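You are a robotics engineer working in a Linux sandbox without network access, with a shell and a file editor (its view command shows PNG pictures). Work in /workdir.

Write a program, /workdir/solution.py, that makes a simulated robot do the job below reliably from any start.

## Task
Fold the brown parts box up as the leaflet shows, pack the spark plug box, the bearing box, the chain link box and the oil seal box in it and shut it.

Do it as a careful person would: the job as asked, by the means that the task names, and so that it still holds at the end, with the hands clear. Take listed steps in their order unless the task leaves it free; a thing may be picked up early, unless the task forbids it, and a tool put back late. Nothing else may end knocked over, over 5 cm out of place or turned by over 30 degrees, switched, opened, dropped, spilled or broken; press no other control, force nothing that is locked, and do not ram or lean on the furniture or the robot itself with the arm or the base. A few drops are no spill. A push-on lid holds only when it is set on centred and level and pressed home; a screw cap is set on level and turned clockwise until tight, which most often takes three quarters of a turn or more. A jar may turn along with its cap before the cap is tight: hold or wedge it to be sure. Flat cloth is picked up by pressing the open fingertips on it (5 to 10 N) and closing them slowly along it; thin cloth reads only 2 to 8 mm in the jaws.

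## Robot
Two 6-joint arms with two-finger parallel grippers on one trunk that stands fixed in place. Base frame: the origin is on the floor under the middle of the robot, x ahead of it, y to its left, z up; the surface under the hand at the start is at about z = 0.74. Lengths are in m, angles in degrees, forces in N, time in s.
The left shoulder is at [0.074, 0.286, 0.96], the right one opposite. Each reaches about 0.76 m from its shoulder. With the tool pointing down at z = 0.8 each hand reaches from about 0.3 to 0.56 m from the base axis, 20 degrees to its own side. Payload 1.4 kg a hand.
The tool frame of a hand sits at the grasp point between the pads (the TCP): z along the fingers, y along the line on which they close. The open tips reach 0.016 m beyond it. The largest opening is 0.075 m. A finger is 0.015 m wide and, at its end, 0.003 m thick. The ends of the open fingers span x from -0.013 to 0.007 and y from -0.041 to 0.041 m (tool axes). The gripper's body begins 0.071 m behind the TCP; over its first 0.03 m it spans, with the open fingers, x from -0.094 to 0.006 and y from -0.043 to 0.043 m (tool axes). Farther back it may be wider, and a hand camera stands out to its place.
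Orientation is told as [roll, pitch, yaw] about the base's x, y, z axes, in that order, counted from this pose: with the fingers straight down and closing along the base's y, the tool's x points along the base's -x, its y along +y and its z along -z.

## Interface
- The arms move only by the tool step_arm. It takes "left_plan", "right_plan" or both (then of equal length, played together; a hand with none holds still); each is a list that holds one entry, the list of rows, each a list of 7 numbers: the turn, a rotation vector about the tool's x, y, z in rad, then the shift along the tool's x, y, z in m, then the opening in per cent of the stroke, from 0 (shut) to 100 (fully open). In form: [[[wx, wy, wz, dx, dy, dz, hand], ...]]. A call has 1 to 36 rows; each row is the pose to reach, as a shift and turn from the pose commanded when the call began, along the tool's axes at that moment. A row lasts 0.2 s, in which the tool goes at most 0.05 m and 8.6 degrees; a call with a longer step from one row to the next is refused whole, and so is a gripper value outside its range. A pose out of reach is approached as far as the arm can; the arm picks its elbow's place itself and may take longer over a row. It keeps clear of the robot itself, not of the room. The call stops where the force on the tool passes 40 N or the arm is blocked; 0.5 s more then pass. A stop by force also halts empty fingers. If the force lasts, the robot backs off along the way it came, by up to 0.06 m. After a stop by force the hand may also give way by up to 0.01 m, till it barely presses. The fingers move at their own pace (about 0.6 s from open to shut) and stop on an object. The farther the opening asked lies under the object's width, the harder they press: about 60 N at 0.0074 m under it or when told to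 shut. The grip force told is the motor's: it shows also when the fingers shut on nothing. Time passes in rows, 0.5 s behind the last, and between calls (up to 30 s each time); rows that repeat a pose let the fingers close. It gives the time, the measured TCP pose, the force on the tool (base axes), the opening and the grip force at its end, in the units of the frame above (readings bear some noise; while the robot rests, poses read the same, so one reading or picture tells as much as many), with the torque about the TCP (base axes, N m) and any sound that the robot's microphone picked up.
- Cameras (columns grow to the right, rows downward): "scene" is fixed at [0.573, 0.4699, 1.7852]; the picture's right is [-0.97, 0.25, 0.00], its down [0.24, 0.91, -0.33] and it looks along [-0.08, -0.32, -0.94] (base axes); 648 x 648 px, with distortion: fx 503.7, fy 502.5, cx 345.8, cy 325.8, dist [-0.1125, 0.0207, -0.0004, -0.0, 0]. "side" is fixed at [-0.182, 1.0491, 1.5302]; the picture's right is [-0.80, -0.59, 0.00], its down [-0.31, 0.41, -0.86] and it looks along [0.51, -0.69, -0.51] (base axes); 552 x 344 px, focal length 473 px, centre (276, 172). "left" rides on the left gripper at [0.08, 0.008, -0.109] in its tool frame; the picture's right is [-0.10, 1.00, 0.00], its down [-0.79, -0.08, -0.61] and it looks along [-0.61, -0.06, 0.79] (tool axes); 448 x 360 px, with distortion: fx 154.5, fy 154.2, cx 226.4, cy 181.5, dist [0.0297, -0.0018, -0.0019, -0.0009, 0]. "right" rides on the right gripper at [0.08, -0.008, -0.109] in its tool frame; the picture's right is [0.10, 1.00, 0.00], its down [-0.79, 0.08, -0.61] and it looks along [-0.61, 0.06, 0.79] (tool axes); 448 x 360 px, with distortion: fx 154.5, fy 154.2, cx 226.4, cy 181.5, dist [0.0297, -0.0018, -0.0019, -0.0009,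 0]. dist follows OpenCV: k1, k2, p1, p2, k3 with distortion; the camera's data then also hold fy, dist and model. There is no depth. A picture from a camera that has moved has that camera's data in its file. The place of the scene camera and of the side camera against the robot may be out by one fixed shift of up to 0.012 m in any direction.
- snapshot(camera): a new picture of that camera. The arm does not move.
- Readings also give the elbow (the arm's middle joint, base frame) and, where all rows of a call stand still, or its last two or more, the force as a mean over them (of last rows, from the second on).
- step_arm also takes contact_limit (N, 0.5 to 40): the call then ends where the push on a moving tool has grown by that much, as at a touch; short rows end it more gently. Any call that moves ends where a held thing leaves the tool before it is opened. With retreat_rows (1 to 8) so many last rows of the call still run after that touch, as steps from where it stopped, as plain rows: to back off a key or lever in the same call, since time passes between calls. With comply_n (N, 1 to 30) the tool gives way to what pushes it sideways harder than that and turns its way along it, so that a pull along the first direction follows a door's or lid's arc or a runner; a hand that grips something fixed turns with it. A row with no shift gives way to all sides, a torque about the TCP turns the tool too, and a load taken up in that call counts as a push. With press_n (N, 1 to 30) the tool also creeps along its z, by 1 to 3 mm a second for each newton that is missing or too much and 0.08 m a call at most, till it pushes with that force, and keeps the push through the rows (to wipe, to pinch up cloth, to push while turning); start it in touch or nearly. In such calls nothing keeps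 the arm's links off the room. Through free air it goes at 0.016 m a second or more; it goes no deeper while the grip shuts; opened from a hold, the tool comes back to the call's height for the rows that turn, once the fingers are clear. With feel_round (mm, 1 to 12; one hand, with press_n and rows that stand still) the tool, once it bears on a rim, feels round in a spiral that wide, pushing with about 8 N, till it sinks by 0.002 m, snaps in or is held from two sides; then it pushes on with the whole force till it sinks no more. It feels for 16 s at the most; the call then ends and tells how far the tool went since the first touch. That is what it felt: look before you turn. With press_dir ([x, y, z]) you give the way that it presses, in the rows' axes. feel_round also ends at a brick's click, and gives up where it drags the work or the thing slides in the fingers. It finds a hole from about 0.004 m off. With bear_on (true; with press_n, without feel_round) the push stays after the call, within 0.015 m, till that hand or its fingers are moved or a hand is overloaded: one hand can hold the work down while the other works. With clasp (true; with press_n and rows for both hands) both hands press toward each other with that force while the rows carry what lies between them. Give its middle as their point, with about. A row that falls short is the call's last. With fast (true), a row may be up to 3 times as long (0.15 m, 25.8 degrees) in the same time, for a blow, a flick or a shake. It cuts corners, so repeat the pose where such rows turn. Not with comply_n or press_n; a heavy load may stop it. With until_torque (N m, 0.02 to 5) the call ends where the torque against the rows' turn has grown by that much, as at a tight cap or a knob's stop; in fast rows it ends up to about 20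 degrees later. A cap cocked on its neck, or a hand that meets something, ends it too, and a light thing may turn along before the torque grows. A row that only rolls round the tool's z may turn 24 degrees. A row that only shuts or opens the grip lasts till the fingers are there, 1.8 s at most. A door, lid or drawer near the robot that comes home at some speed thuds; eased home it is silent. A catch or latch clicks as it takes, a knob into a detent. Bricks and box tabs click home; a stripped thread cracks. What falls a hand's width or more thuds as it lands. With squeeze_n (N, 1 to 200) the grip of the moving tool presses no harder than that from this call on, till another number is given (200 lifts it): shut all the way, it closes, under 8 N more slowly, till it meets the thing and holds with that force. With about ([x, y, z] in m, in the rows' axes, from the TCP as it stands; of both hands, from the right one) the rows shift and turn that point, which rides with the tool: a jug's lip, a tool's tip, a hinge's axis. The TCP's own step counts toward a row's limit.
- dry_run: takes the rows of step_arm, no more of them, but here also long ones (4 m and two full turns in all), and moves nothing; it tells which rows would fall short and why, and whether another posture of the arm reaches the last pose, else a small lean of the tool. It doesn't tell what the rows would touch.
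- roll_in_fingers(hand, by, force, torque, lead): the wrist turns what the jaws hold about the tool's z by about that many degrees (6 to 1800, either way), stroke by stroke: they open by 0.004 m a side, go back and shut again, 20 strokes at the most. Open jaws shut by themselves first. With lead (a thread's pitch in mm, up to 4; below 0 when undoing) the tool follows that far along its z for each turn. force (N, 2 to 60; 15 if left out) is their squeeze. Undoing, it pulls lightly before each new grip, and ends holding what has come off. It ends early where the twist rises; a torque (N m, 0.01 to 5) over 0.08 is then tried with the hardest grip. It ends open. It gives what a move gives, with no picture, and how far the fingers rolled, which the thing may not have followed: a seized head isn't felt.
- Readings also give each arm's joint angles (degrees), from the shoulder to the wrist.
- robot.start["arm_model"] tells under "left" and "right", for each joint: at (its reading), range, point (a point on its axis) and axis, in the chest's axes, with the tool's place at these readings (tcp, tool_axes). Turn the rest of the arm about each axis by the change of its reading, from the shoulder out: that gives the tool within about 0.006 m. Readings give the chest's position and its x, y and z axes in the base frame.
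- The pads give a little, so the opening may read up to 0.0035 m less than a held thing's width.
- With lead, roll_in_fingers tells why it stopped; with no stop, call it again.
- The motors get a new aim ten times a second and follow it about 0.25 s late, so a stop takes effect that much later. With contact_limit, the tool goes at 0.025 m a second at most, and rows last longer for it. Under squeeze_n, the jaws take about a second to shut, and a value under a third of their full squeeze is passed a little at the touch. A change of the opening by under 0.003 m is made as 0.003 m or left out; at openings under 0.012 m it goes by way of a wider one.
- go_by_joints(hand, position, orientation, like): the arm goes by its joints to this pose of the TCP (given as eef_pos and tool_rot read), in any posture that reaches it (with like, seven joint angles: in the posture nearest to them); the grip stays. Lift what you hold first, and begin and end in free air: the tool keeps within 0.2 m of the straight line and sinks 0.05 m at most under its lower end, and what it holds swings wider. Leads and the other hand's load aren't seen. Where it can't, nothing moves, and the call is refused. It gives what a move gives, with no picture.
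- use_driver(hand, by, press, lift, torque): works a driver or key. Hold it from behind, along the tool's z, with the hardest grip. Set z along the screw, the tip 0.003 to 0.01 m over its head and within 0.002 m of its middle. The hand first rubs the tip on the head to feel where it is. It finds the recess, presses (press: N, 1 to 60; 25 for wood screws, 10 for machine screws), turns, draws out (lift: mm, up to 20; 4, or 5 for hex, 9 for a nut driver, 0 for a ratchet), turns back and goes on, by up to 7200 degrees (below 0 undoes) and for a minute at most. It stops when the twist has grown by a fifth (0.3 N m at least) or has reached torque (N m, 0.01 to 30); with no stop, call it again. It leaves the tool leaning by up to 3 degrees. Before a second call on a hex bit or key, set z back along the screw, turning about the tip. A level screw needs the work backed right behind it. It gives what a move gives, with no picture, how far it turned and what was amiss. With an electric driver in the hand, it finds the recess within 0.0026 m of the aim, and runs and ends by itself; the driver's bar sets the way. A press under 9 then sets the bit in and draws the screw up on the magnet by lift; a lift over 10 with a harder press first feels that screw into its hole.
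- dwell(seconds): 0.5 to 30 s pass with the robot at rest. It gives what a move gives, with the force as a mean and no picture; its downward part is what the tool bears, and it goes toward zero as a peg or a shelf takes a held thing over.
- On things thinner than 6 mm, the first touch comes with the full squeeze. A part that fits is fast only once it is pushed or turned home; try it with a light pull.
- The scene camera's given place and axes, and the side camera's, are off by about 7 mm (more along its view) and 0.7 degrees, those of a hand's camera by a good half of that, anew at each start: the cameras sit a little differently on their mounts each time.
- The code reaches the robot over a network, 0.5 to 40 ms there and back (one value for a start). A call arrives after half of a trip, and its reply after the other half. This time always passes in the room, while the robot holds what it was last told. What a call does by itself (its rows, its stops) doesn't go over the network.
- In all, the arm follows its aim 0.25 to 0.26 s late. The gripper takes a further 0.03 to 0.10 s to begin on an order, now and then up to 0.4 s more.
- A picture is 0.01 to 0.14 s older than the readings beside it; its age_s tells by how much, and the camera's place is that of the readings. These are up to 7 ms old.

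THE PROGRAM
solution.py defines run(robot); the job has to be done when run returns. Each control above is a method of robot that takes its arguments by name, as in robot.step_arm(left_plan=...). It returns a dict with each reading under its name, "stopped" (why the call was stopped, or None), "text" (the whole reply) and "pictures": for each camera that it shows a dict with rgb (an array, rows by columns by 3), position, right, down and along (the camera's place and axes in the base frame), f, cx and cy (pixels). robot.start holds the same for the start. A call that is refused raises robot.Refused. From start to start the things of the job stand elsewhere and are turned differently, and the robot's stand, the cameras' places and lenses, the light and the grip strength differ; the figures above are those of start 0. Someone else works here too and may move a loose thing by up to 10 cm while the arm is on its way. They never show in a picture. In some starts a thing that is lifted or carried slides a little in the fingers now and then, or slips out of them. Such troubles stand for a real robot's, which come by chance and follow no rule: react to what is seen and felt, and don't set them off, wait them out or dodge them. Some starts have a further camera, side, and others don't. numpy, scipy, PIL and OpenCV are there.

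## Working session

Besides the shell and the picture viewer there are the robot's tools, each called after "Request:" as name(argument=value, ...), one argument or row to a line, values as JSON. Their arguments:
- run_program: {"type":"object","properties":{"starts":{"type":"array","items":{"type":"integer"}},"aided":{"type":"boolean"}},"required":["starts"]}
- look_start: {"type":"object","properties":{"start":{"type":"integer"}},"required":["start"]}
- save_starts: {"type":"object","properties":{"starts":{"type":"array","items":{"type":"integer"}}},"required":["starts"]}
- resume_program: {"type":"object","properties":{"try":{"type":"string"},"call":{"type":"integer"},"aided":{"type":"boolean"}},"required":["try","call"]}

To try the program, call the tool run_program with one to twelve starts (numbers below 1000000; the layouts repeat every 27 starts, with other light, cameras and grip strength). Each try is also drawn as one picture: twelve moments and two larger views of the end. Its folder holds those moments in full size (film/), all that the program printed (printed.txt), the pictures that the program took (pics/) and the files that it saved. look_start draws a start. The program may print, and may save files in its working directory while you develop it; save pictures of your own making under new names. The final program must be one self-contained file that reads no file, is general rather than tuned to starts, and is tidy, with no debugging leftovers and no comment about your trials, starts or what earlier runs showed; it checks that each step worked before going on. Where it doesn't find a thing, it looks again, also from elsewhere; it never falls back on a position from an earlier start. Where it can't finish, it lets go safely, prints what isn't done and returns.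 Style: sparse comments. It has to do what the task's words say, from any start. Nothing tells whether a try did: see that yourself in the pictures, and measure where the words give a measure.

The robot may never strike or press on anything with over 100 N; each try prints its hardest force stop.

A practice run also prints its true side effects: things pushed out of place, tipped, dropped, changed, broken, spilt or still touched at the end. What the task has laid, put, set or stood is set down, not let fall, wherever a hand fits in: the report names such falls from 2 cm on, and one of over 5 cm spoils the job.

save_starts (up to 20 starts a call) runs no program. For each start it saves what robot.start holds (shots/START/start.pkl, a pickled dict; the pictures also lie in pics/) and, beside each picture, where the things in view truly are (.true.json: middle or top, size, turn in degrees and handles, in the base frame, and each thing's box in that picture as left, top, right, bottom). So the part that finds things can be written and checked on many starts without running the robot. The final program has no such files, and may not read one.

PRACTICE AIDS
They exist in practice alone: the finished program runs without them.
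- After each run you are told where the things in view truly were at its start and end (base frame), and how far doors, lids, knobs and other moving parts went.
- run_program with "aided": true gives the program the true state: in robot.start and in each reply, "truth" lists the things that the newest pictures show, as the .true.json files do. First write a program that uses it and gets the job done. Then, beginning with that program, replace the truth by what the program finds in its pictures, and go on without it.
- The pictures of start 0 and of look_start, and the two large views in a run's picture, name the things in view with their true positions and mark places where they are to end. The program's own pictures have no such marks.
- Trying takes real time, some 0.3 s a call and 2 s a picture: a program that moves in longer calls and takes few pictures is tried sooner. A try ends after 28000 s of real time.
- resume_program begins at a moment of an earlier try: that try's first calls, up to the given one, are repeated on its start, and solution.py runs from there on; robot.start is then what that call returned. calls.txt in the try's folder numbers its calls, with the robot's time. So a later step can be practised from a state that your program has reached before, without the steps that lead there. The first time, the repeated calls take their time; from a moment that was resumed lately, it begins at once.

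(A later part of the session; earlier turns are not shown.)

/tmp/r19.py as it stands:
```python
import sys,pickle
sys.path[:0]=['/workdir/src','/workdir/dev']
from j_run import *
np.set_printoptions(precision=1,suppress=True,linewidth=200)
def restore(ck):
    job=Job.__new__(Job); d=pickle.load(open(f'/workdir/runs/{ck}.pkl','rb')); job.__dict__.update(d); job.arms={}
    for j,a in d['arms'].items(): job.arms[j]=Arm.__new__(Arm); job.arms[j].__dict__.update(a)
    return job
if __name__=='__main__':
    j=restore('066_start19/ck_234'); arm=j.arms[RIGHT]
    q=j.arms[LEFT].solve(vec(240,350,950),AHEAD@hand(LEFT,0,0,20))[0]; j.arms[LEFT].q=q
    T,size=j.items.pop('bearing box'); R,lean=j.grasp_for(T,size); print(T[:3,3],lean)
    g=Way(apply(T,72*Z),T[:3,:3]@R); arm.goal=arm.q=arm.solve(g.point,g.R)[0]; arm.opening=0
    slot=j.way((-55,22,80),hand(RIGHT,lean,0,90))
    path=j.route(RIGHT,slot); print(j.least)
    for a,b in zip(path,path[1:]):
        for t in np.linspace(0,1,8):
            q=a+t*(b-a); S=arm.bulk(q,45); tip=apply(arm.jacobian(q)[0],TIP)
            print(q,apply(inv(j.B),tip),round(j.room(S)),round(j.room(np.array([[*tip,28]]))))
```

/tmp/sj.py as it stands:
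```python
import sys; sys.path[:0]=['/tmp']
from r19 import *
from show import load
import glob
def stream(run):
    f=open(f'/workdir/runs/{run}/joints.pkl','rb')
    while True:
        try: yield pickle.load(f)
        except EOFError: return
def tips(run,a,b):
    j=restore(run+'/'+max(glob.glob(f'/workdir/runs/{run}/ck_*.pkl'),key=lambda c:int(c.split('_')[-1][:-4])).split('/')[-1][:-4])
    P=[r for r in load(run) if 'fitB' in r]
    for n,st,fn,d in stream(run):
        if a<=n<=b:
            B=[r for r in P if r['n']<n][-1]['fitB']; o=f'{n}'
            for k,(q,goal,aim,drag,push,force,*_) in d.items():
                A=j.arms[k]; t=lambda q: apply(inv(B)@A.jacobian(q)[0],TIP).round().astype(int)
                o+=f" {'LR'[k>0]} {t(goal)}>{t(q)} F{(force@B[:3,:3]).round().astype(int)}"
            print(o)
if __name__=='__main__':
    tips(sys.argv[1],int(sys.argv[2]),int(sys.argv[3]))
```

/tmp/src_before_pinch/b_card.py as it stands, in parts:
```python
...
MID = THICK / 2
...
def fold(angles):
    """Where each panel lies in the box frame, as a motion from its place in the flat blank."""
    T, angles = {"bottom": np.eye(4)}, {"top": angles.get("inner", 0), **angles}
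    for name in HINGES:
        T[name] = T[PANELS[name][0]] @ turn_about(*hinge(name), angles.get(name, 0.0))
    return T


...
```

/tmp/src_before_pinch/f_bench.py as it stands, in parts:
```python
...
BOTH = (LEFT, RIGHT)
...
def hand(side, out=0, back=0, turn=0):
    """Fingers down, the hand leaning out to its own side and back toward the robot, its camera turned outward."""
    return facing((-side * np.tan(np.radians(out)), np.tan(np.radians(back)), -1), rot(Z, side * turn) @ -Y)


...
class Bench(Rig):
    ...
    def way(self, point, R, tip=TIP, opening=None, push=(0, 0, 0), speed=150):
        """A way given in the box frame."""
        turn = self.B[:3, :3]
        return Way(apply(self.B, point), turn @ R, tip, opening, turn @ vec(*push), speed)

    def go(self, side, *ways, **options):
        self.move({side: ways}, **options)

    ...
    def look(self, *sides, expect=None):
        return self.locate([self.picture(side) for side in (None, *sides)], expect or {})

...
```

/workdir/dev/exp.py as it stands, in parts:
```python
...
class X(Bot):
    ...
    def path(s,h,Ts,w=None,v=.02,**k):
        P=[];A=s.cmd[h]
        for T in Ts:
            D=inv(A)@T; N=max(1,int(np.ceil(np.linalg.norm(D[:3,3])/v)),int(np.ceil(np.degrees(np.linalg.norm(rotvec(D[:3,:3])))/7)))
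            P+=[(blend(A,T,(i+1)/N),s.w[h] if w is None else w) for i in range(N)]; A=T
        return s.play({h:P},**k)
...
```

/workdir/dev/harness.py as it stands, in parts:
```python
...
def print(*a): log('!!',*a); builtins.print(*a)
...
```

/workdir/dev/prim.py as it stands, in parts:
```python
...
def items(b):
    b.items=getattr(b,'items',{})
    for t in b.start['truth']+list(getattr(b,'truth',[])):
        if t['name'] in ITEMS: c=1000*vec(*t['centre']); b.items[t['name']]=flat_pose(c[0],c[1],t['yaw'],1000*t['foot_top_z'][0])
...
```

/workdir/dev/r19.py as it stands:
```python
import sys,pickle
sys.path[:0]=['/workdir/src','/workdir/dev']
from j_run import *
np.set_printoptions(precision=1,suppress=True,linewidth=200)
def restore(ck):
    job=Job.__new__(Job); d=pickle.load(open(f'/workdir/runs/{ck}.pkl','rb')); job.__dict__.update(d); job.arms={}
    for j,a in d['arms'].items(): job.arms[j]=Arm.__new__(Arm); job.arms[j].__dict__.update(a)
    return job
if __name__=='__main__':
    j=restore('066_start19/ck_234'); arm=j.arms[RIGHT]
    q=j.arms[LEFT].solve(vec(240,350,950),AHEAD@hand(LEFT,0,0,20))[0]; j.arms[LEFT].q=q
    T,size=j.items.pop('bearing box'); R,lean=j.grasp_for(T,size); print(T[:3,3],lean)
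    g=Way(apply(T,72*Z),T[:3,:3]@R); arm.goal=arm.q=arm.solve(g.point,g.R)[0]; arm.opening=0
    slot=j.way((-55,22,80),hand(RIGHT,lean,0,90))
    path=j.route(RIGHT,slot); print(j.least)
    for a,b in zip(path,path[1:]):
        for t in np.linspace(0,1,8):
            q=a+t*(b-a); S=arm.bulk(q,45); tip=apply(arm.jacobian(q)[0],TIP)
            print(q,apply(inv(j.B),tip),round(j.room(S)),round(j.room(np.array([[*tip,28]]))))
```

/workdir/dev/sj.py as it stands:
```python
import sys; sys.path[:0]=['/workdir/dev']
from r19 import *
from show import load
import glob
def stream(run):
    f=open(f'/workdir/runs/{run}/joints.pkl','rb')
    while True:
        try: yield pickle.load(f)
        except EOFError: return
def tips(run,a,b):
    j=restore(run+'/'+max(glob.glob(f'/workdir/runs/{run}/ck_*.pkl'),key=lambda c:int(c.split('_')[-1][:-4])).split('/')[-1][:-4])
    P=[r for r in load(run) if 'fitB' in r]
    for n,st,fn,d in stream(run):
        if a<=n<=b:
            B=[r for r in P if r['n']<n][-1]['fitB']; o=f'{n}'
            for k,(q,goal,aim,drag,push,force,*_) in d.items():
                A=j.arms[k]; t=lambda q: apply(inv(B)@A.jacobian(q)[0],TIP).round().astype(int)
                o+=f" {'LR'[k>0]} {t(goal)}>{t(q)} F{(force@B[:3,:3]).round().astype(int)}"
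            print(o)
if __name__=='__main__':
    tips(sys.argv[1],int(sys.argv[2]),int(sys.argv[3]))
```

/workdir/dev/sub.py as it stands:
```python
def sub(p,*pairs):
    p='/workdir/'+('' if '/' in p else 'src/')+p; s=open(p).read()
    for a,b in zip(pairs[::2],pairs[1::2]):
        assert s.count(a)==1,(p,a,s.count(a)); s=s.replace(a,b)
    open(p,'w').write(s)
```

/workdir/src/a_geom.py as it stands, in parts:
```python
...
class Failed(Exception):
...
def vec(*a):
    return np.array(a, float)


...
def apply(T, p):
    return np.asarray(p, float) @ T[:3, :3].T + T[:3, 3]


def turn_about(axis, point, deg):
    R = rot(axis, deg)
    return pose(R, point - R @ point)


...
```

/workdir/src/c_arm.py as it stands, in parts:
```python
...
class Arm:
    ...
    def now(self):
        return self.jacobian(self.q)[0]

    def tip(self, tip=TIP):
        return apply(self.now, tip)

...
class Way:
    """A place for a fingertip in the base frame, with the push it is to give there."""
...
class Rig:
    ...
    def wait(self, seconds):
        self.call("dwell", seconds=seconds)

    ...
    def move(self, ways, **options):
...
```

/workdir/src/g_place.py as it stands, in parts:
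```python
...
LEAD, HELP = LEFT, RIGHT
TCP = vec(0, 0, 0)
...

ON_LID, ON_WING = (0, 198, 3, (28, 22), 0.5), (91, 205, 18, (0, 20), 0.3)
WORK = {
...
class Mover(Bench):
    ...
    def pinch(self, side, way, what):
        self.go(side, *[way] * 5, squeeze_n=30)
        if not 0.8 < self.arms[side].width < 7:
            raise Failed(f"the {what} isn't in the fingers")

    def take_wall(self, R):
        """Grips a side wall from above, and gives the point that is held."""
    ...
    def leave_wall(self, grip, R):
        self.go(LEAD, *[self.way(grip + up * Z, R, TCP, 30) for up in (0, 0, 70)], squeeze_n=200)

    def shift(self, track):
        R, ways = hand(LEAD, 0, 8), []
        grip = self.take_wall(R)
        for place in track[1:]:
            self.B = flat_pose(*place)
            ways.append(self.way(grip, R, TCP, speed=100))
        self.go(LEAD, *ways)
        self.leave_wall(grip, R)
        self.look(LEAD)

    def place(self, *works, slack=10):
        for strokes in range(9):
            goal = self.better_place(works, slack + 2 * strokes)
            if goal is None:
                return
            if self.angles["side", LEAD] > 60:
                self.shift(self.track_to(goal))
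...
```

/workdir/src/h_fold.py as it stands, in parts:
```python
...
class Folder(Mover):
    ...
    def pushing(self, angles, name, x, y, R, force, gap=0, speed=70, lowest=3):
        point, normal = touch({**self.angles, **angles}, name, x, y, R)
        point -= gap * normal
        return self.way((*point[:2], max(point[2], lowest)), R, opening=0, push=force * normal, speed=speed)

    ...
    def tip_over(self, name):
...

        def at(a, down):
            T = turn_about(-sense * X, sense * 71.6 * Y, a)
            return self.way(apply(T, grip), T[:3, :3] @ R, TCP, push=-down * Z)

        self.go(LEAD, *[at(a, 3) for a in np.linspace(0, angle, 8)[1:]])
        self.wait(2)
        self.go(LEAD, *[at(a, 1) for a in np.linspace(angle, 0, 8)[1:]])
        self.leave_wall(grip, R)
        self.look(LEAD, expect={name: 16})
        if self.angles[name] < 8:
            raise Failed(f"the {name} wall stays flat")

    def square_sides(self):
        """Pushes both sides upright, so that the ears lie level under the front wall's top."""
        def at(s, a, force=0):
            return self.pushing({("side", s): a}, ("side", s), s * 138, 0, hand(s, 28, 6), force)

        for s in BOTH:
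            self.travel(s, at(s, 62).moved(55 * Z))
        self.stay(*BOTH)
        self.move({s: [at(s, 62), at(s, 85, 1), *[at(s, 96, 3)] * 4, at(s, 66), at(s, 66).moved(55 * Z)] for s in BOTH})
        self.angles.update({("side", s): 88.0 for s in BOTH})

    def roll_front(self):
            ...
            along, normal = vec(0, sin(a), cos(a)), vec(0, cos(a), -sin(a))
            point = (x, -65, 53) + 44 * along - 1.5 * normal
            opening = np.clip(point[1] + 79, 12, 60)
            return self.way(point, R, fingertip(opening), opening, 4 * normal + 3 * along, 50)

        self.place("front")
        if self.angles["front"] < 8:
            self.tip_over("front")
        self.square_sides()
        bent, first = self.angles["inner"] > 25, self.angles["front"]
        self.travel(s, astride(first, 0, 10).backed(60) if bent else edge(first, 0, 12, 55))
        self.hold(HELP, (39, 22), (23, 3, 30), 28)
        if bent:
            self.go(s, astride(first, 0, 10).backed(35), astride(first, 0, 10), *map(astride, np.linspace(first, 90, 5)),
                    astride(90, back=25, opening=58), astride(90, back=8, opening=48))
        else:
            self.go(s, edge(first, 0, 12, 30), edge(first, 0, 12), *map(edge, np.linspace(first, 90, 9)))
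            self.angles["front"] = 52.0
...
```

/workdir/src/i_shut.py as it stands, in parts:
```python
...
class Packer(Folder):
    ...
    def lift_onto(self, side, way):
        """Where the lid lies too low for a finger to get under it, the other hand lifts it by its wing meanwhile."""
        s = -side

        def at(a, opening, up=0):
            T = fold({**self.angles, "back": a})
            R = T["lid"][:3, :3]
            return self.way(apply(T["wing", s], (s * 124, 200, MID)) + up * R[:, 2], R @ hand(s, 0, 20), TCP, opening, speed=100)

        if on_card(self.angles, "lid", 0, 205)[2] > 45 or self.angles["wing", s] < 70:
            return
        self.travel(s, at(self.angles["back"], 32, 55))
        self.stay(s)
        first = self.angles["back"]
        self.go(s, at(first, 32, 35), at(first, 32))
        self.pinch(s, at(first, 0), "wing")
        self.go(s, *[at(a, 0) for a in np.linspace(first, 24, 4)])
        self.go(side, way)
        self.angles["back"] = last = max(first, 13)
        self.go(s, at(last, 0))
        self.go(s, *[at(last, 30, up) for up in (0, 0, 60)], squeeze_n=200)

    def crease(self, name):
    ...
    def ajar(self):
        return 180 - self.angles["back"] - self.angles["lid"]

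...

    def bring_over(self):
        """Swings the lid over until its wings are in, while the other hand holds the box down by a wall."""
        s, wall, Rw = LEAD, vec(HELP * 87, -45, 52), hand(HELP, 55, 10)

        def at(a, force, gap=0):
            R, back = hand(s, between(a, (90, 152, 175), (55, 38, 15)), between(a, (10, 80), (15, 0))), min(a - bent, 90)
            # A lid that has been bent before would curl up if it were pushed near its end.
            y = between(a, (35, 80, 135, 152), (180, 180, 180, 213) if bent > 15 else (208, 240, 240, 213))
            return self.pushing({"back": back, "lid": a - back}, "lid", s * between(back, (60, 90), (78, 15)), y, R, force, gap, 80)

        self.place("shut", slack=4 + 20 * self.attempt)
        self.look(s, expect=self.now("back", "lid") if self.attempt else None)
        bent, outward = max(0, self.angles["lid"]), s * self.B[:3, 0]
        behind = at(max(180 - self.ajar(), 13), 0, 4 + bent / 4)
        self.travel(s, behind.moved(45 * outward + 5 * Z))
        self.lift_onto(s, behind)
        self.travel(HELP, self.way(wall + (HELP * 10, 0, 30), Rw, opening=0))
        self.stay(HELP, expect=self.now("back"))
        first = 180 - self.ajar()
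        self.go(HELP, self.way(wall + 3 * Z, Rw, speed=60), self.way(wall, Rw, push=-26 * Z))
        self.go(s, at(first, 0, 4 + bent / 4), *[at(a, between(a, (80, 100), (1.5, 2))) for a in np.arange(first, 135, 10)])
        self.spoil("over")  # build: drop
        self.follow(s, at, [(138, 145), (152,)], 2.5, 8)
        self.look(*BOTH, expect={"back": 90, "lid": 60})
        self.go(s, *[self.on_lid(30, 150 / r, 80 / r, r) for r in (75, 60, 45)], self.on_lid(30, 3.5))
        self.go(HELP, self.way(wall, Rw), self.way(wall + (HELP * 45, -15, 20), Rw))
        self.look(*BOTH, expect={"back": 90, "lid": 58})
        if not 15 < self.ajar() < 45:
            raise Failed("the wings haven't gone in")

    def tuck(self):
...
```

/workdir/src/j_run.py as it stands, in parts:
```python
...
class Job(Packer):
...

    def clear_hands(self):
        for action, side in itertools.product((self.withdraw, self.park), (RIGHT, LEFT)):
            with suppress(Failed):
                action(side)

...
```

```bash
cd /workdir; dev/lg 090_start72 '.' 190 | sed 's/ Lw=[0-9/]*//; s/ Rw=[0-9/]*//' | head -75
```

```text
== 090_start72
436 t=674 cpu=0 FOLD THE LEFT WING
 440 stay box(379,1,-91) err(-3,-6,0.8) back=38/37 m 73 7 [1 1 2]
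 451 crease box(379,1,-91) err(-3,-5,0.0) back=3/3 m 84 25 [ 1  1 -2]
451 t=702 cpu=7 FOLD THE RIGHT WING
 455 stay box(379,2,-91) err(-4,-5,-0.1) back=3/3 m 52 13 [ 0 -1  0]
 464 stay box(384,1,-92) err(-5,-5,0.4) back=13/14 m 49 1 [ 2  0 -1]
 475 crease box(384,2,-92) err(-5,-5,0.3) back=3/3 m 58 32 [ 1  0 -1]
475 t=739 cpu=14 FOLD THE LID'S FLAP
   place [372. -32. -80.] 1.9s
 479 stay box(383,1,-92) err(-4,-6,0.3) back=2/3 m 63 29 [ 3 -1  1]
 485 shift box(371,-31,-82) err(-5,-5,0.4) back=2/3 m 50 32 [0 1 1]
 489 stay box(371,-31,-82) err(-4,-5,0.4) back=2/3 m 83 22 [1 1 0]
 498 stay box(377,-23,-83) err(-4,-5,0.3) back=12/13 m 75 8 [2 2 0]
   lean off 500 left 10
   lean off 501 left 9
   lean off 505 left 9
 509 crease box(379,-19,-84) err(-4,-5,0.4) back=3/3 flap=64/65 m 82 8 [-2 -2 -2]
509 t=790 cpu=21 SHUT THE LID
 511 bring_over box(379,-19,-84) err(-4,-5,0.4) back=3/3 flap=64/65 m 83 9 [-3 -2 -2]
 515 stay box(379,-20,-84) err(-4,-6,0.2) back=3/3 flap=65/65 m 91 14 [1 0 0]
 524 stay box(384,-12,-85) err(-4,-6,0.0) back=12/14 flap=66/65 m 108 34 [ 5 -2  3]
 531 bring_over box(386,-13,-86) err(-3,-5,0.6) back=89/91 lid=42/40 flap=65/65 m 28 -14 17 [-3 -2  0] [4 0 6]
 536 bring_over box(370,-23,-80) err(7,-5,-0.3) back=94/90 lid=22/27 flap=65/65 m 10 -12 8 [3 1 2] [ 2 -6 -1]
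!! shut the lid: the wings haven't gone in
 545 inspect box(368,-12,-80) err(-4,-6,-0.1) back=45 lid=17 flap=67 m 72
 551 inspect box(368,-12,-80) err(-4,-6,-0.1) back=46/44 lid=17/19 flap=69/65 m 71 30 22 [ 2 -2 -2] [0 1 1]
551 t=872 cpu=67 SHUT THE LID
 553 bring_over box(368,-12,-80) err(-4,-6,0.1) back=48 lid=14 flap=68 m 76 18 [ 1 -1  1]
 557 stay box(367,-11,-80) err(-5,-6,-0.2) back=47 lid=14/19 flap=67/65 m 79 46 [ 3 -2  5]
 564 bring_over box(370,-15,-82) err(-0,-3,-2.4) back=90/90 lid=41/40 flap=67/65 m 19 -21 14 [-2 -2 -1] [ 4 -1  4]
 569 bring_over box(327,-15,-75) err(-7,-4,2.4) back=77/74 lid=20/25 flap=67/65 m 24 -15 19 [-3 -1 -1] [3 1 4]
!! shut the lid: the wings haven't gone in
 578 inspect box(325,-17,-76) err(-4,-7,-0.0) back=42 lid=24 flap=63 m 71
 584 inspect box(325,-17,-76) err(-4,-6,0.1) back=42/46 lid=23/20 flap=68/65 m 68 58 37 [ 0 -3  2] [-1  2  1]
584 t=954 cpu=108 SHUT THE LID
   place [380.   0. -90.] 1.1s
 587 stay box(324,-17,-76) err(-5,-7,-0.3) back=42/46 lid=23/20 flap=67 m 38 25 [ 2 -3  1]
 593 shift box(379,-3,-90) err(-3,-6,0.6) back=42/45 lid=23/20 flap=66 m 46 32 [-1  0  2]
 595 bring_over box(379,-3,-90) err(-3,-6,0.7) back=45/45 lid=20/20 flap=65 m 45 32 [-1  1  2]
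 599 stay box(379,-3,-90) err(-3,-6,0.6) back=44 lid=20/20 flap=66/65 m 86 40 [4 0 7]
 606 bring_over box(378,-4,-90) err(-1,-6,-0.1) back=90/91 lid=41/40 flap=66/65 m 33 -12 19 [1 0 1] [3 0 5]
 611 bring_over box(358,-10,-87) err(5,-5,-0.3) back=95/90 lid=21/28 flap=65/65 m 18 -9 3 [ 1 -1  1] [ 0 -2 -1]
!! shut the lid: the wings haven't gone in
 620 inspect box(357,-2,-87) err(-4,-6,-0.1) back=41 lid=23 flap=67 m 76
 626 inspect box(357,-2,-87) err(-4,-6,-0.0) back=41/44 lid=22/19 flap=68/65 m 72 39 40 [ 1 -3  1] [0 2 2]
626 t=1044 cpu=147 SHUT THE LID
 628 bring_over box(357,-2,-87) err(-4,-6,0.1) back=42 lid=22 flap=66 m 76 11 [ 1 -1  1]
 632 stay box(357,-2,-87) err(-4,-6,-0.1) back=42 lid=22/19 flap=66/65 m 77 41 [ 2 -2  5]
 639 bring_over box(334,2,-75) err(1,-5,-1.0) back=90/90 lid=41/40 flap=67/65 m 14 -8 11 [5 1 4] [2 0 4]
 644 bring_over box(334,2,-75) err(2,28,-5.0) back=90/74 lid=41/24 flap=67/65 m -18 -12 -34 [0 0 0] [3 1 2]
!! shut the lid: the box isn't seen
   # 648 ['heard: thud, thud, thud, thud'] [array([ 5., -2., -1.]), array([ 4., -2., -2.])]
 653 inspect box(334,2,-75) err(-9,-107,-45.0) back=90 lid=41 flap=67 m -57
 658 inspect box(334,2,-75) err(-9,-107,-45.0) back=90 lid=41 flap=67 m -57
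 663 inspect box(334,2,-75) err(-9,-107,-45.0) back=90 lid=41 flap=67 m -57
END 665 t=1146 undone ['shut the lid']
```

```bash
cd /workdir; python dev/sj.py 090_start72 525 536; grep -h '^ 5[23][0-9] ' runs/090_start72/log.txt | cut -c1-220; python dev/show.py 090_start72 529 536 lrs 3
```

```text
525 R [ 87 -45  52]>[ 90 -49  46] F[ 5 -1 23]
526 L [-15  -2 144]>[-15   1 145] F[ 2  7 -1]
527 L [-15  -8 115]>[ -5  11 126] F[-2  5 10]
528 L [-15  -6  99]>[ -1  20 112] F[-1  7 12]
532 L [-25  38  80]>[-22  48  81] F[-2 -2  4]
533 R [132 -60  72]>[133 -57  69] F[-1  0 -4]
 524 stay box(384,-12,-85) err(-4,-6,0.0) back=12/14 flap=66/65 Lbe=90/89 Lw=92/90 Rbe=89 Rw=95 m 108 34 [ 5 -2  3]
 531 bring_over box(386,-13,-86) err(-3,-5,0.6) back=89/91 lid=42/40 flap=65/65 Lbe=90 Lw=92/90 Rbe=89 Rw=95/88 m 28 -14 17 [-3 -2  0] [4 0 6]
 536 bring_over box(370,-23,-80) err(7,-5,-0.3) back=94/90 lid=22/27 flap=65/65 Lbe=90/90 Lw=92/90 Rbe=89/90 Rw=95/88 m 10 -12 8 [3 1 2] [ 2 -6 -1]
6
```

View /tmp/m.png

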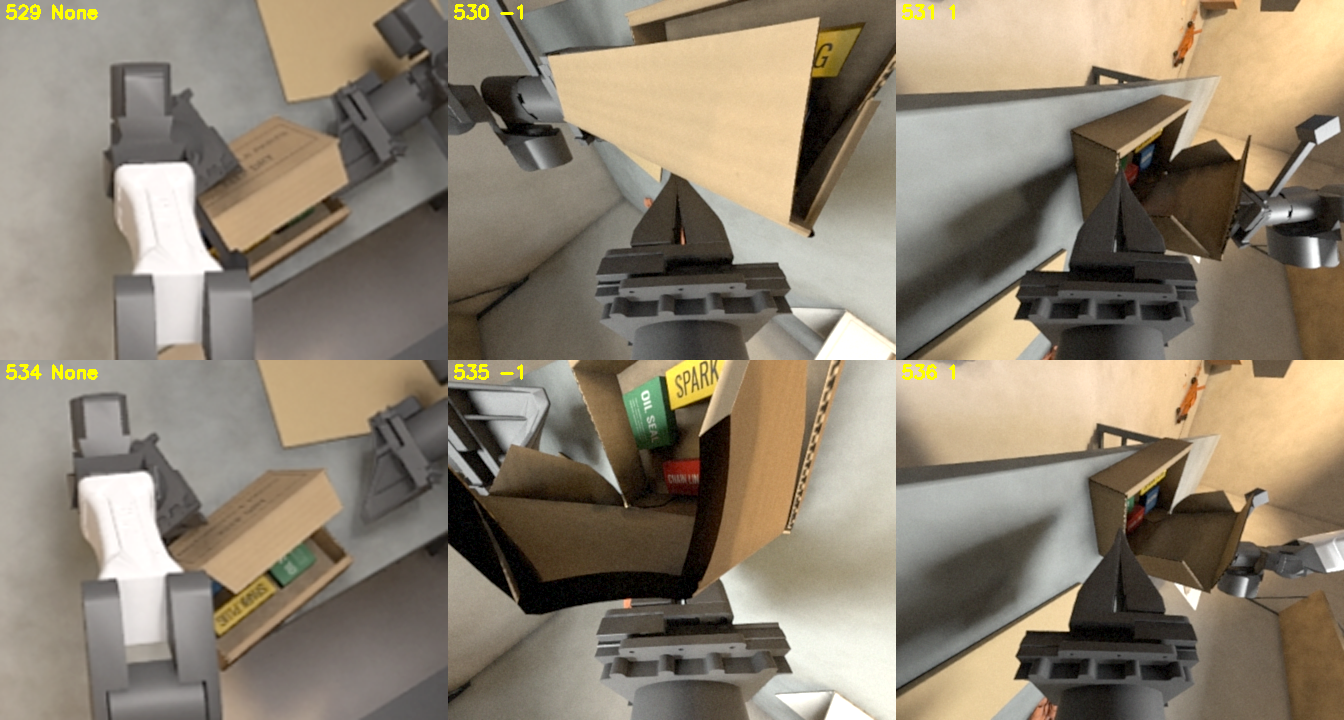

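```bash
cd /workdir; cat > /tmp/e.py <<'EOF'
from sub import sub
sub('i_shut.py','''        def at(a, opening, up=0):
            T = fold({**self.angles, "back": a})
            R = T["lid"][:3, :3]
            return self.way(apply(T["wing", s], (s * 124, 200, MID)) + up * R[:, 2], R @ hand(s, 0, 20), TCP, opening, speed=100)
''','''        def at(a, opening, up=0, inward=0):
            T = fold({**self.angles, "back": a})
            point, R = apply(T["wing", s], (s * 124, 200, MID)), T["lid"][:3, :3]
            return self.way(point + R @ (-s * inward, 0, up), R @ hand(s, -5, 20), TCP, opening, speed=100)
''','''        self.go(s, *[at(last, 30, up) for up in (0, 0, 60)], squeeze_n=200)
''','''        # In leaving, the outer finger leans the wing inward again, or it would land on the side wall.
        self.go(s, *[at(last, 30, *by) for by in ((0, 0), (0, 0), (3, 27), (3, 27), (60, 27))], squeeze_n=200)
''','''        self.look(s, expect=self.now("back", "lid") if self.attempt else None)
''','''        if self.attempt:
            self.press_in("wing", (124, 205), (38, 10), 125)
            self.look(*BOTH, expect=self.now("back", "lid"))
''','''        self.look(*BOTH, expect={"back": 90, "lid": 60})
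''','''        self.check_wings()
''','''        self.look(*BOTH, expect={"back": 90, "lid": 58})
        if not 15 < self.ajar() < 45:
            raise Failed("the wings haven't gone in")
''','''        self.check_wings()
''','''    def bring_over(self):''','''    def check_wings(self):
        self.look(*BOTH, expect={"back": 90, "lid": 60})
        if not 15 < self.ajar() < 43:
            raise Failed("the wings haven't gone in")

    def bring_over(self):''')
sub('g_place.py','(91, 205, 18, (0, 20), 0.3)','(91, 205, 18, (-5, 20), 0.3)')
sub('h_fold.py','''    def square_sides(self):
        """Pushes both sides upright, so that the ears lie level under the front wall's top."""
        def at(s, a, force=0):
            return self.pushing({("side", s): a}, ("side", s), s * 138, 0, hand(s, 28, 6), force)
''','''    def press_in(self, part, spot, lean, angle):
        """Pushes the two sides, or the two wings, toward each other."""
        def at(s, a, force=0):
            return self.pushing({(part, s): a}, (part, s), s * spot[0], spot[1], hand(s, *lean), force)
''','*[at(s, 96, 3)] * 4','*[at(s, angle, 3)] * 4','''        self.angles.update({("side", s): 88.0 for s in BOTH})
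''','','''        self.square_sides()
''','''        # With the sides upright, the ears lie level under the front wall's top.
        self.press_in("side", (138, 0), (28, 6), 96)
        self.angles.update({("side", side): 88.0 for side in BOTH})
''')
sub('j_run.py','''    def clear_hands(self):
''','''    def clear_hands(self):
        with suppress(Failed):
            self.move({s: [Way(arm.tip(), arm.now[:3, :3])] for s, arm in self.arms.items()})
''')
EOF
PYTHONPATH=dev python /tmp/e.py; python dev/build.py dev notes ck=090_start72/ck_551; python dev/sj.py 089_start72 197 208;  python dev/sj.py 089_start72 225 232; python dev/sj.py 089_start72 249 256; python - <<'EOF'
import sys; sys.path[:0]=['/workdir/dev']
from sj import *
for n,st,fn,d in stream('089_start72'):
    if n in (202,203,205,226,227,229,250,251,253):
        t=d[-1][-1]; print(n,[l for l in t.split('\n') if l.startswith(('left_width','left_finger','left_tool'))],d[-1][0],d[-1][1])
EOF
```

```text
dev 1997 lines
197 R [ 341 -262  210]>[ 340 -262  209] F[-1  0 -3]
198 L [-96  -3  81]>[-96  -4  80] F[-4 -7  1]
201 L [-98  -3  16]>[-98  -3  15] F[0 0 3]
202 L [-96  -3  16]>[-98  -2  16] F[4 9 3]
203 L [-97 -51  67]>[-97 -58  60] F[-2 -1  5]
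205 L [-96  -3  16]>[-92   5  16] F[-4 -6  5]
206 L [-96  -3  86]>[-95   0  84] F[ 1  0 -3]
225 L [-97  -3  16]>[-96  -4  15] F[0 0 3]
226 L [-96  -3  16]>[-96  -3  16] F[-1  0  3]
227 L [-97 -51  67]>[-99 -57  59] F[-1  0  6]
229 L [-96  -3  16]>[-92   5  18] F[-3 -5  6]
230 L [-96  -3  86]>[-94   0  85] F[ 0  0 -3]
249 L [-97  -3  16]>[-97  -3  17] F[ 0 -1  3]
250 L [-96  -3  16]>[-97  -3  16] F[1 1 0]
251 L [-97 -51  67]>[-100  -53   64] F[-1  1  6]
253 L [-96  -3  16]>[-94   4  17] F[-1 -4  6]
254 L [-96  -3  86]>[-96  -1  83] F[ 1  1 -2]
202 ['left_tool_rot: [-0.6, 1.1, 10.5]', 'left_width: 0.0022', 'left_finger_force: 29.5'] [22.2 54.7 73.  52.9 89.  32.7] [22.3 54.6 73.2 52.6 88.8 32.5]
203 ['left_tool_rot: [-5.4, -55.5, 12.7]', 'left_width: 0.0025', 'left_finger_force: 30.3'] [ 46.4  17.6 142.1 -21.3 130.9  40.1] [ 46.6  17.7 142.1 -23.6 133.5  39.7]
205 ['left_tool_rot: [-2.0, -0.6, 10.2]', 'left_width: 0.0025', 'left_finger_force: 30.2'] [22.3 54.5 72.9 51.1 88.6 32.5] [22.3 54.6 73.3 52.6 88.8 32.5]
226 ['left_tool_rot: [-0.7, 1.1, 9.7]', 'left_width: 0.0022', 'left_finger_force: 29.6'] [23.  56.7 69.1 54.7 88.8 32.7] [23.  56.6 69.3 54.5 88.8 32.4]
227 ['left_tool_rot: [-5.2, -56.3, 12.2]', 'left_width: 0.0025', 'left_finger_force: 30.1'] [ 46.3  19.1 140.9 -22.7 131.2  38.9] [ 46.5  18.9 140.4 -23.7 133.   38.8]
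229 ['left_tool_rot: [-2.1, -0.9, 9.5]', 'left_width: 0.0025', 'left_finger_force: 30.3'] [22.9 56.  69.6 52.5 88.7 32.4] [23.  56.6 69.3 54.5 88.8 32.4]
250 ['left_tool_rot: [-0.4, 1.0, 8.9]', 'left_width: 0.0021', 'left_finger_force: 56.2'] [23.5 59.1 64.5 57.  89.1 32.4] [23.5 59.  64.6 56.8 88.8 32.1]
251 ['left_tool_rot: [-4.6, -57.6, 12.1]', 'left_width: 0.0024', 'left_finger_force: 29.6'] [ 46.1  20.3 138.7 -22.8 132.3  38. ] [ 46.1  20.1 138.7 -23.9 132.2  37.7]
253 ['left_tool_rot: [-1.4, -0.4, 8.8]', 'left_width: 0.0025', 'left_finger_force: 30.6'] [23.4 58.6 64.7 55.5 89.  32.2] [23.5 59.  64.7 56.8 88.8 32.2]
```

Request:
resume_program(
  try="090_start72",
  call=551,
  aided=true,
)

```text
start 72: the program ran to its end; ended at 1065 s after 96 calls; force stops 0; side effects: none; picture: runs/091_start72/film.png
truly, at the start (base frame, m): brown parts box middle [0.52, 0.133, 0.741], turned 4.0 degrees; spark plug box middle [0.479, -0.33, 0.76], turned -18.0 degrees; brown parts box inside top [0.52, 0.135, 0.743], turned 4.0 degrees; bearing box middle [0.56, -0.356, 0.758], turned -18.0 degrees; chain link box middle [0.514, -0.22, 0.758], turned -18.0 degrees; oil seal box middle [0.595, -0.246, 0.757], turned -18.0 degrees; brown parts box left front ear middle [0.406, 0.027, 0.741], turned to -0.0 degrees (shut 90.0, open 0.0); brown parts box left side middle [0.398, 0.124, 0.741], turned to 0.0 degrees (shut 90.0, open 0.0); brown parts box left back ear middle [0.391, 0.221, 0.741], turned to 0.0 degrees (shut 90.0, open 0.0); brown parts box front wall middle [0.528, 0.036, 0.741], turned to -0.0 degrees (shut 90.0, open 0.0); brown parts box wall top middle [0.53, 0.008, 0.741], turned to -0.0 degrees (shut 90.0, open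 0.0); brown parts box inner wall middle [0.532, -0.021, 0.741], turned to -0.0 degrees (shut 90.0, open 0.0); brown parts box left lid wing middle [0.395, 0.317, 0.741], turned to 0.0 degrees (shut 90.0, open 0.0); brown parts box back wall middle [0.513, 0.23, 0.741], turned to -0.0 degrees (shut 90.0, open 0.0); brown parts box lid middle [0.506, 0.322, 0.741], turned to 0.0 degrees (shut 90.0, open 0.0); brown parts box right front ear middle [0.649, 0.045, 0.741], turned to -0.0 degrees (shut 90.0, open 0.0)
truly, at the end (base frame, m): brown parts box middle [0.386, -0.003, 0.741], turned -89.0 degrees; spark plug box middle [0.357, 0.03, 0.754], turned -1.0 degrees; oil seal box middle [0.37, -0.053, 0.751], turned 0.0 degrees; brown parts box left side middle [0.385, 0.093, 0.767], turned to 89.9 degrees (shut 90.0, open 0.0); brown parts box left lid wing middle [0.389, 0.089, 0.773], turned to 88.0 degrees (shut 90.0, open 0.0); brown parts box right side middle [0.387, -0.099, 0.767], turned to 91.5 degrees (shut 90.0, open 0.0); brown parts box right lid wing middle [0.392, -0.095, 0.773], turned to 90.5 degrees (shut 90.0, open 0.0); order board middle [0.539, -0.289, 0.744], turned -18.0 degrees; brown parts box wall top middle [0.318, -0.004, 0.793], turned to 87.8 degrees (shut 90.0, open 0.0); brown parts box front wall middle [0.314, -0.004, 0.767], turned to 89.4 degrees (shut 90.0, open 0.0); brown parts box lid flap middle [0.326, -0.004, 0.77], turned to 86.9 degrees (shut 90.0, open 0.0); brown parts box inner wall middle [0.322, -0.004, 0.768], turned to 91.4 degrees (shut 90.0, open 0.0); brown parts box lid middle [0.393, -0.003, 0.792], turned to 92.8 degrees (shut 90.0, open 0.0)
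truly, parts that move: brown parts box left front ear turns from 90 (shut) to 0 (open) degrees: -0 at the start, -0 to -0 on the way, -0 at the end; brown parts box left side turns from 90 (shut) to 0 (open) degrees: 0 at the start, 0 to 90.9 on the way, 89.9 at the end; brown parts box left back ear turns from 90 (shut) to 0 (open) degrees: 0 at the start, 0 to 90.7 on the way, 89.5 at the end; brown parts box front wall turns from 90 (shut) to 0 (open) degrees: -0 at the start, -0 to 89.5 on the way, 89.4 at the end; brown parts box wall top turns from 90 (shut) to 0 (open) degrees: -0 at the start, -0 to 87.8 on the way, 87.8 at the end; brown parts box inner wall turns from 90 (shut) to 0 (open) degrees: -0 at the start, -0 to 91.4 on the way, 91.4 at the end; brown parts box left lid wing turns from 90 (shut) to 0 (open) degrees: 0 at the start, 0 to 172 on the way, 88 at the end; brown parts box back wall turns from 90 (shut) to 0 (open) degrees: -0 at the start, -0 to 90.6 on the way, 87.5 at the end
shut the lid: the box isn't seen
```

```bash
cd /workdir; dev/lg 091_start72 '.' 190
```

```text
== 091_start72
551 t=872 cpu=0 SHUT THE LID
 555 stay box(367,-12,-80) err(-5,-6,-0.2) back=45/44 lid=17/19 flap=68/65 Lw=92/90 Rw=94/88 m 78 43 [ 3 -2  5]
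 562 check_wings box(367,-12,-80) err(10,18,-13.2) back=45/90 lid=17/40 flap=68/65 Lw=92/90 Rw=94/88 m -61 -47 -30 [0 0 0] [ 1 -1 -3]
!! shut the lid: the box isn't seen
 572 inspect box(327,-13,-66) err(-4,-5,0.5) back=43 lid=22/20 flap=61/65 Lw=92/90 Rw=94 m 75
 578 inspect box(327,-13,-67) err(-4,-5,0.5) back=42/46 lid=24/20 flap=63/65 Lw=91/90 Rw=93/88 m 75 54 46 [ 0 -3  2] [0 1 2]
578 t=931 cpu=40 SHUT THE LID
   place [380.   0. -90.] 2.6s
 581 stay box(327,-13,-67) err(-4,-5,0.3) back=43/46 lid=23/20 flap=63 Lw=92/90 Rw=92 m 37 27 [ 2 -3  1]
 587 shift box(382,-0,-90) err(-4,-5,0.3) back=40/42 lid=21/18 flap=63 Lw=92/90 Rw=92 m 47 34 [0 0 2]
 592 stay box(381,-1,-90) err(-3,-6,0.5) back=40/42 lid=21/18 flap=66/65 Lw=92/90 Rw=90/88 m 84 33 42 [3 2 4] [ 2 -1  5]
 596 bring_over box(382,-0,-89) err(-4,-5,0.7) back=33/34 lid=17/16 flap=68/65 Lw=92/86 Rw=90/90 m 78 28 40 [0 1 2] [-1 -1  2]
 600 stay box(381,0,-90) err(-4,-6,0.5) back=33/34 lid=17/16 flap=68/65 Lw=92/86 Rw=91 m 90 46 [ 4 -2  5]
 607 check_wings box(380,-0,-89) err(-3,-7,1.1) back=91/90 lid=60/61 flap=67/65 Lw=93/88 Rw=91/90 m 15 2 8 [ 1 -1  0] [3 1 4]
 612 check_wings box(381,-1,-89) err(-3,-6,1.1) back=91/90 lid=57/56 flap=66/65 Lw=93/88 Rw=91/90 m 28 2 12 [4 0 1] [-1 -1  1]
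 619 <held> lid=63 flap=112 back=90 B 4.0 6.0 -1.1 l[-22.  34.  73.]F[1. 9. 5.] r[  1. -53.  61.]F[-1. -3.  2.]
 623 <down> lid=72 flap=108 back=90 B 4.0 6.0 -0.1 l[-22.  31.  64.]F[-5.  3. 17.] r[  4. -59.  53.]F[ 0. -3.  1.]
 627 <alone> lid=84 flap=95 back=90 B 2.0 5.0 -0.1 l[-25.  30.  58.]F[2. 0. 4.] r[  9. -83. 105.]F[-2. -0. -4.]
 634 <pressed> lid=92 flap=88 back=90 B 2.0 5.0 -0.1 l[-23.  30.  53.]F[-2. -3.  5.] r[  9. -84. 105.]F[-4.  4. -2.]
 638 inspect box(381,-1,-89) err(-2,-5,-0.1) back=87 lid=93/93 flap=89/87 Lw=93/88 Rw=91/90 m 75
 644 inspect box(381,-1,-89) err(-2,-5,-0.0) back=87/88 lid=93/93 flap=72/87 Lw=93/88 Rw=91/90 m 74 35 36 [ 1 -3 -1] [1 0 0]
END 647 t=1066 undone []
```

```bash
cd /workdir; python dev/sj.py 091_start72 556 560;  python dev/sj.py 091_start72 588 594; python dev/show.py 091_start72 590 596 lrs 3; cp /tmp/m.png /tmp/m1.png;  python dev/show.py 091_start72 560 562 lrs 3; python -c "
import cv2,numpy as np
cv2.imwrite('/tmp/m.png',np.vstack([cv2.imread('/tmp/m.png'),cv2.imread('/tmp/m1.png')]))"
```

```text
556 R [ 87 -45  52]>[ 89 -48  46] F[ 5  1 22]
557 L [-15  38 100]>[-13  39 102] F[ 2  7 -2]
558 L [-15  12 101]>[-12  24 104] F[2 8 2]
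559 L [-15  -6  99]>[-13   7  99] F[0 9 3]
588 L [-112  128  174]>[-114  127  172] F[-1  3  2]
589 R [112 128 174]>[113 128 172] F[  2 -10  -2]
593 L [-110  127  174]>[-109  130  174] F[ 0  0 -2] R [110 127 174]>[109 132 173] F[-1  1 -3]
6
3
```

View /tmp/m.png

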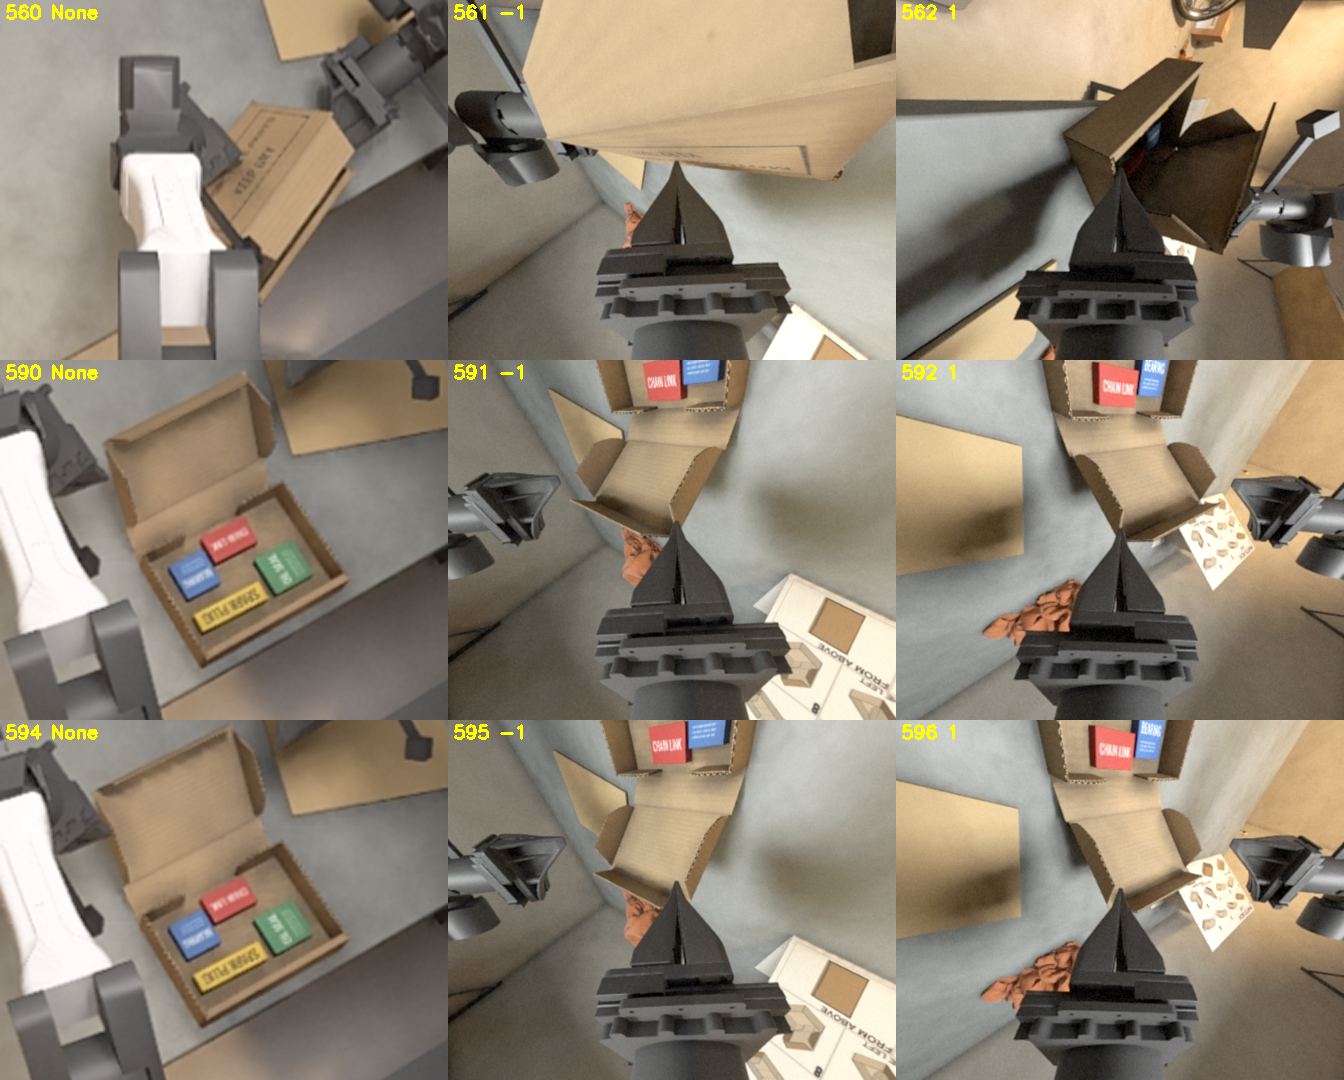

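```bash
cd /workdir; for d in runs/0[678]*; do [ -f $d/log.txt ] && echo -n "$(basename $d | sed 's/_start/:/') $(grep ' tip_over' $d/log.txt | grep -o ' \(front\|back\)=[0-9/-]*' | tr -d '\n');"; done | sed 's/[0-9]*:[0-9]* ;//g; s/front=/f/g; s/back=/b/g'
```

```text
061:12  f9/7;061:2  f21/18;061:23  f20/18;062:23  f20/18;064:12  f18/21;064:19  f20/20;064:2  f5/0 f7/1;064:23  f14/18;065:23  f22/21;066:0  f27/24 b18/18;066:12  f22/22;066:19  f23/19 b18/17;066:23  f24/23;067:1  f28/23 b17/16;067:10  f28/25;067:11  f22/22 b19/18;067:12  f22/22 b17/17;067:2  f23/20;067:3  f21/18 b18/18;067:5  f16/16;067:6  f8/6;067:7  f10/9 f15/25;067:8  f20/18 b18/18;072:10  f20/22 b18/18;072:2  f27/24 b17/18;072:21  f25/24 b16/18;072:23  f25/23 b19/19;072:6  f13/10 b18/18;072:7  f27/26;072:9  f29/25 b18/18;078:2  f27/24 b17/18;078:23  f25/24 b19/19;078:26  f29/24 b10/13;078:5  f29/25 b17/16;078:7  f22/23 b17/16;078:9  f27/24 b18/18;079:1  f28/24 b17/19;079:10  f25/22 b17/18;079:21  f29/25 b16/17;079:24  f25/24 b16/17;079:26  f28/23 b12/13;079:3  f27/23 b17/18;083:11  f20/23 b17/18;083:12  f24/23 b20/18;083:13  f28/26 b18/17;083:14  f25/24 b20/18;083:15  f27/24 b15/17;083:16  f22/22 b20/19;083:4  f27/23 b18/18;083:8  f22/25 b17/18;085:60  f28/24 b18/15;086:58  f25/23 b19/18;086:60  f25/23 b17/16;086:71  f27/23 b14/17;086:72  f25/22 b19/18;086:73  f22/22 b18/17;086:74  f29/25 b15/16;086:76  f27/25 b18/16;086:79  f32/26 b15/15;089:58  f24/22 b18/18;089:72  f4/0 f7/4 f24/22 b19/18;089:74  f27/24 b17/18;
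```

```bash
cd /workdir; cat > /tmp/e.py <<'EOF'
from sub import sub
sub('i_shut.py','self.press_in("wing", (124, 205), (38, 10), 125)','self.press_in("wing", (126, 200), (56, 15), 125)',
'vec(HELP * 87, -45, 52), hand(HELP, 55, 10)','vec(HELP * 83, -45, 49), hand(HELP, 55, 10)',
'self.go(HELP, self.way(wall, Rw), self.way(wall + (HELP * 45, -15, 20), Rw))','self.go(HELP, *[self.way(wall + by, Rw) for by in (0, (HELP * 18, -3, 12), (HELP * 50, -15, 23))])',
'self.way(wall + 3 * Z, Rw, speed=60)','self.way(wall + 5 * Z, Rw, speed=60)')
sub('g_place.py','self.go(side, *[way] * 5, squeeze_n=30)','self.go(side, *[way] * 5, squeeze_n=45)')
sub('h_fold.py','''        grip = self.take_wall(R)

        def at(a, down):
            T = turn_about(-sense * X, sense * 71.6 * Y, a)
            return self.way(apply(T, grip), T[:3, :3] @ R, TCP, push=-down * Z)

        self.go(LEAD, *[at(a, 3) for a in np.linspace(0, angle, 8)[1:]])
        self.wait(2)
        self.go(LEAD, *[at(a, 1) for a in np.linspace(angle, 0, 8)[1:]])
        self.leave_wall(grip, R)
        self.look(LEAD, expect={name: 16})
        if self.angles[name] < 8:
            raise Failed(f"the {name} wall stays flat")
''','''
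        def at(a, down):
            T = turn_about(-sense * X, sense * 71.6 * Y, a)
            return self.way(apply(T, grip), T[:3, :3] @ R, TCP, push=-down * Z)

        for least in (14, 11, 8):
            grip = self.take_wall(R)
            self.go(LEAD, *[at(a, 3) for a in np.linspace(0, angle, 8)[1:]])
            self.wait(2)
            self.go(LEAD, *[at(a, 1) for a in np.linspace(angle, 0, 8)[1:]])
            self.leave_wall(grip, R)
            self.look(LEAD, expect={name: 16})
            if self.angles[name] > least:
                return
        raise Failed(f"the {name} wall stays flat")
''')
EOF
PYTHONPATH=dev python /tmp/e.py; python dev/build.py dev notes ck=090_start72/ck_451
```

```text
dev 1999 lines
```

Request:
resume_program(
  try="090_start72",
  call=451,
  aided=true,
)

```text
start 72: the program ran to its end; ended at 900 s after 118 calls; force stops 0; side effects: none; picture: runs/092_start72/film.png
truly, at the start (base frame, m): brown parts box middle [0.52, 0.133, 0.741], turned 4.0 degrees; spark plug box middle [0.479, -0.33, 0.76], turned -18.0 degrees; brown parts box inside top [0.52, 0.135, 0.743], turned 4.0 degrees; bearing box middle [0.56, -0.356, 0.758], turned -18.0 degrees; chain link box middle [0.514, -0.22, 0.758], turned -18.0 degrees; oil seal box middle [0.595, -0.246, 0.757], turned -18.0 degrees; brown parts box left front ear middle [0.406, 0.027, 0.741], turned to -0.0 degrees (shut 90.0, open 0.0); brown parts box left side middle [0.398, 0.124, 0.741], turned to 0.0 degrees (shut 90.0, open 0.0); brown parts box left back ear middle [0.391, 0.221, 0.741], turned to 0.0 degrees (shut 90.0, open 0.0); brown parts box front wall middle [0.528, 0.036, 0.741], turned to -0.0 degrees (shut 90.0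, open 0.0); brown parts box wall top middle [0.53, 0.008, 0.741], turned to -0.0 degrees (shut 90.0, open 0.0); brown parts box inner wall middle [0.532, -0.021, 0.741], turned to -0.0 degrees (shut 90.0, open 0.0); brown parts box left lid wing middle [0.395, 0.317, 0.741], turned to 0.0 degrees (shut 90.0, open 0.0); brown parts box back wall middle [0.513, 0.23, 0.741], turned to -0.0 degrees (shut 90.0, open 0.0); brown parts box lid middle [0.506, 0.322, 0.741], turned to 0.0 degrees (shut 90.0, open 0.0); brown parts box right front ear middle [0.649, 0.045, 0.741], turned to -0.0 degrees (shut 90.0, open 0.0)
truly, at the end (base frame, m): brown parts box middle [0.382, -0.017, 0.741], turned -85.0 degrees; spark plug box middle [0.348, 0.011, 0.754], turned 5.0 degrees; oil seal box middle [0.368, -0.07, 0.751], turned 5.0 degrees; brown parts box right side middle [0.39, -0.112, 0.767], turned to 91.5 degrees (shut 90.0, open 0.0); brown parts box right lid wing middle [0.393, -0.106, 0.775], turned to 94.7 degrees (shut 90.0, open 0.0); brown parts box left side middle [0.373, 0.079, 0.767], turned to 90.5 degrees (shut 90.0, open 0.0); brown parts box left lid wing middle [0.377, 0.074, 0.775], turned to 94.6 degrees (shut 90.0, open 0.0); brown parts box wall top middle [0.313, -0.023, 0.793], turned to 87.8 degrees (shut 90.0, open 0.0); order board middle [0.539, -0.289, 0.744], turned -18.0 degrees; brown parts box lid flap middle [0.322, -0.022, 0.774], turned to 88.3 degrees (shut 90.0, open 0.0); brown parts box front wall middle [0.31, -0.023, 0.767], turned to 89.4 degrees (shut 90.0, open 0.0); brown parts box inner wall middle [0.317, -0.023, 0.768], turned to 91.4 degrees (shut 90.0, open 0.0); brown parts box lid middle [0.389, -0.016, 0.794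], turned to 91.2 degrees (shut 90.0, open 0.0); brown parts box back wall middle [0.454, -0.01, 0.767], turned to 87.4 degrees (shut 90.0, open 0.0)
truly, parts that move: brown parts box left front ear turns from 90 (shut) to 0 (open) degrees: -0 at the start, -0 to -0 on the way, -0 at the end; brown parts box left side turns from 90 (shut) to 0 (open) degrees: 0 at the start, 0 to 90.9 on the way, 90.5 at the end; brown parts box left back ear turns from 90 (shut) to 0 (open) degrees: 0 at the start, 0 to 90 on the way, 89.5 at the end; brown parts box front wall turns from 90 (shut) to 0 (open) degrees: -0 at the start, -0 to 89.5 on the way, 89.4 at the end; brown parts box wall top turns from 90 (shut) to 0 (open) degrees: -0 at the start, -0 to 87.8 on the way, 87.8 at the end; brown parts box inner wall turns from 90 (shut) to 0 (open) degrees: -0 at the start, -0 to 91.4 on the way, 91.4 at the end; brown parts box left lid wing turns from 90 (shut) to 0 (open) degrees: 0 at the start, 0 to 172 on the way, 94.6 at the end; brown parts box back wall turns from 90 (shut) to 0 (open) degrees: -0 at the start, -0 to 90.5 on the way, 87.4 at the end
```

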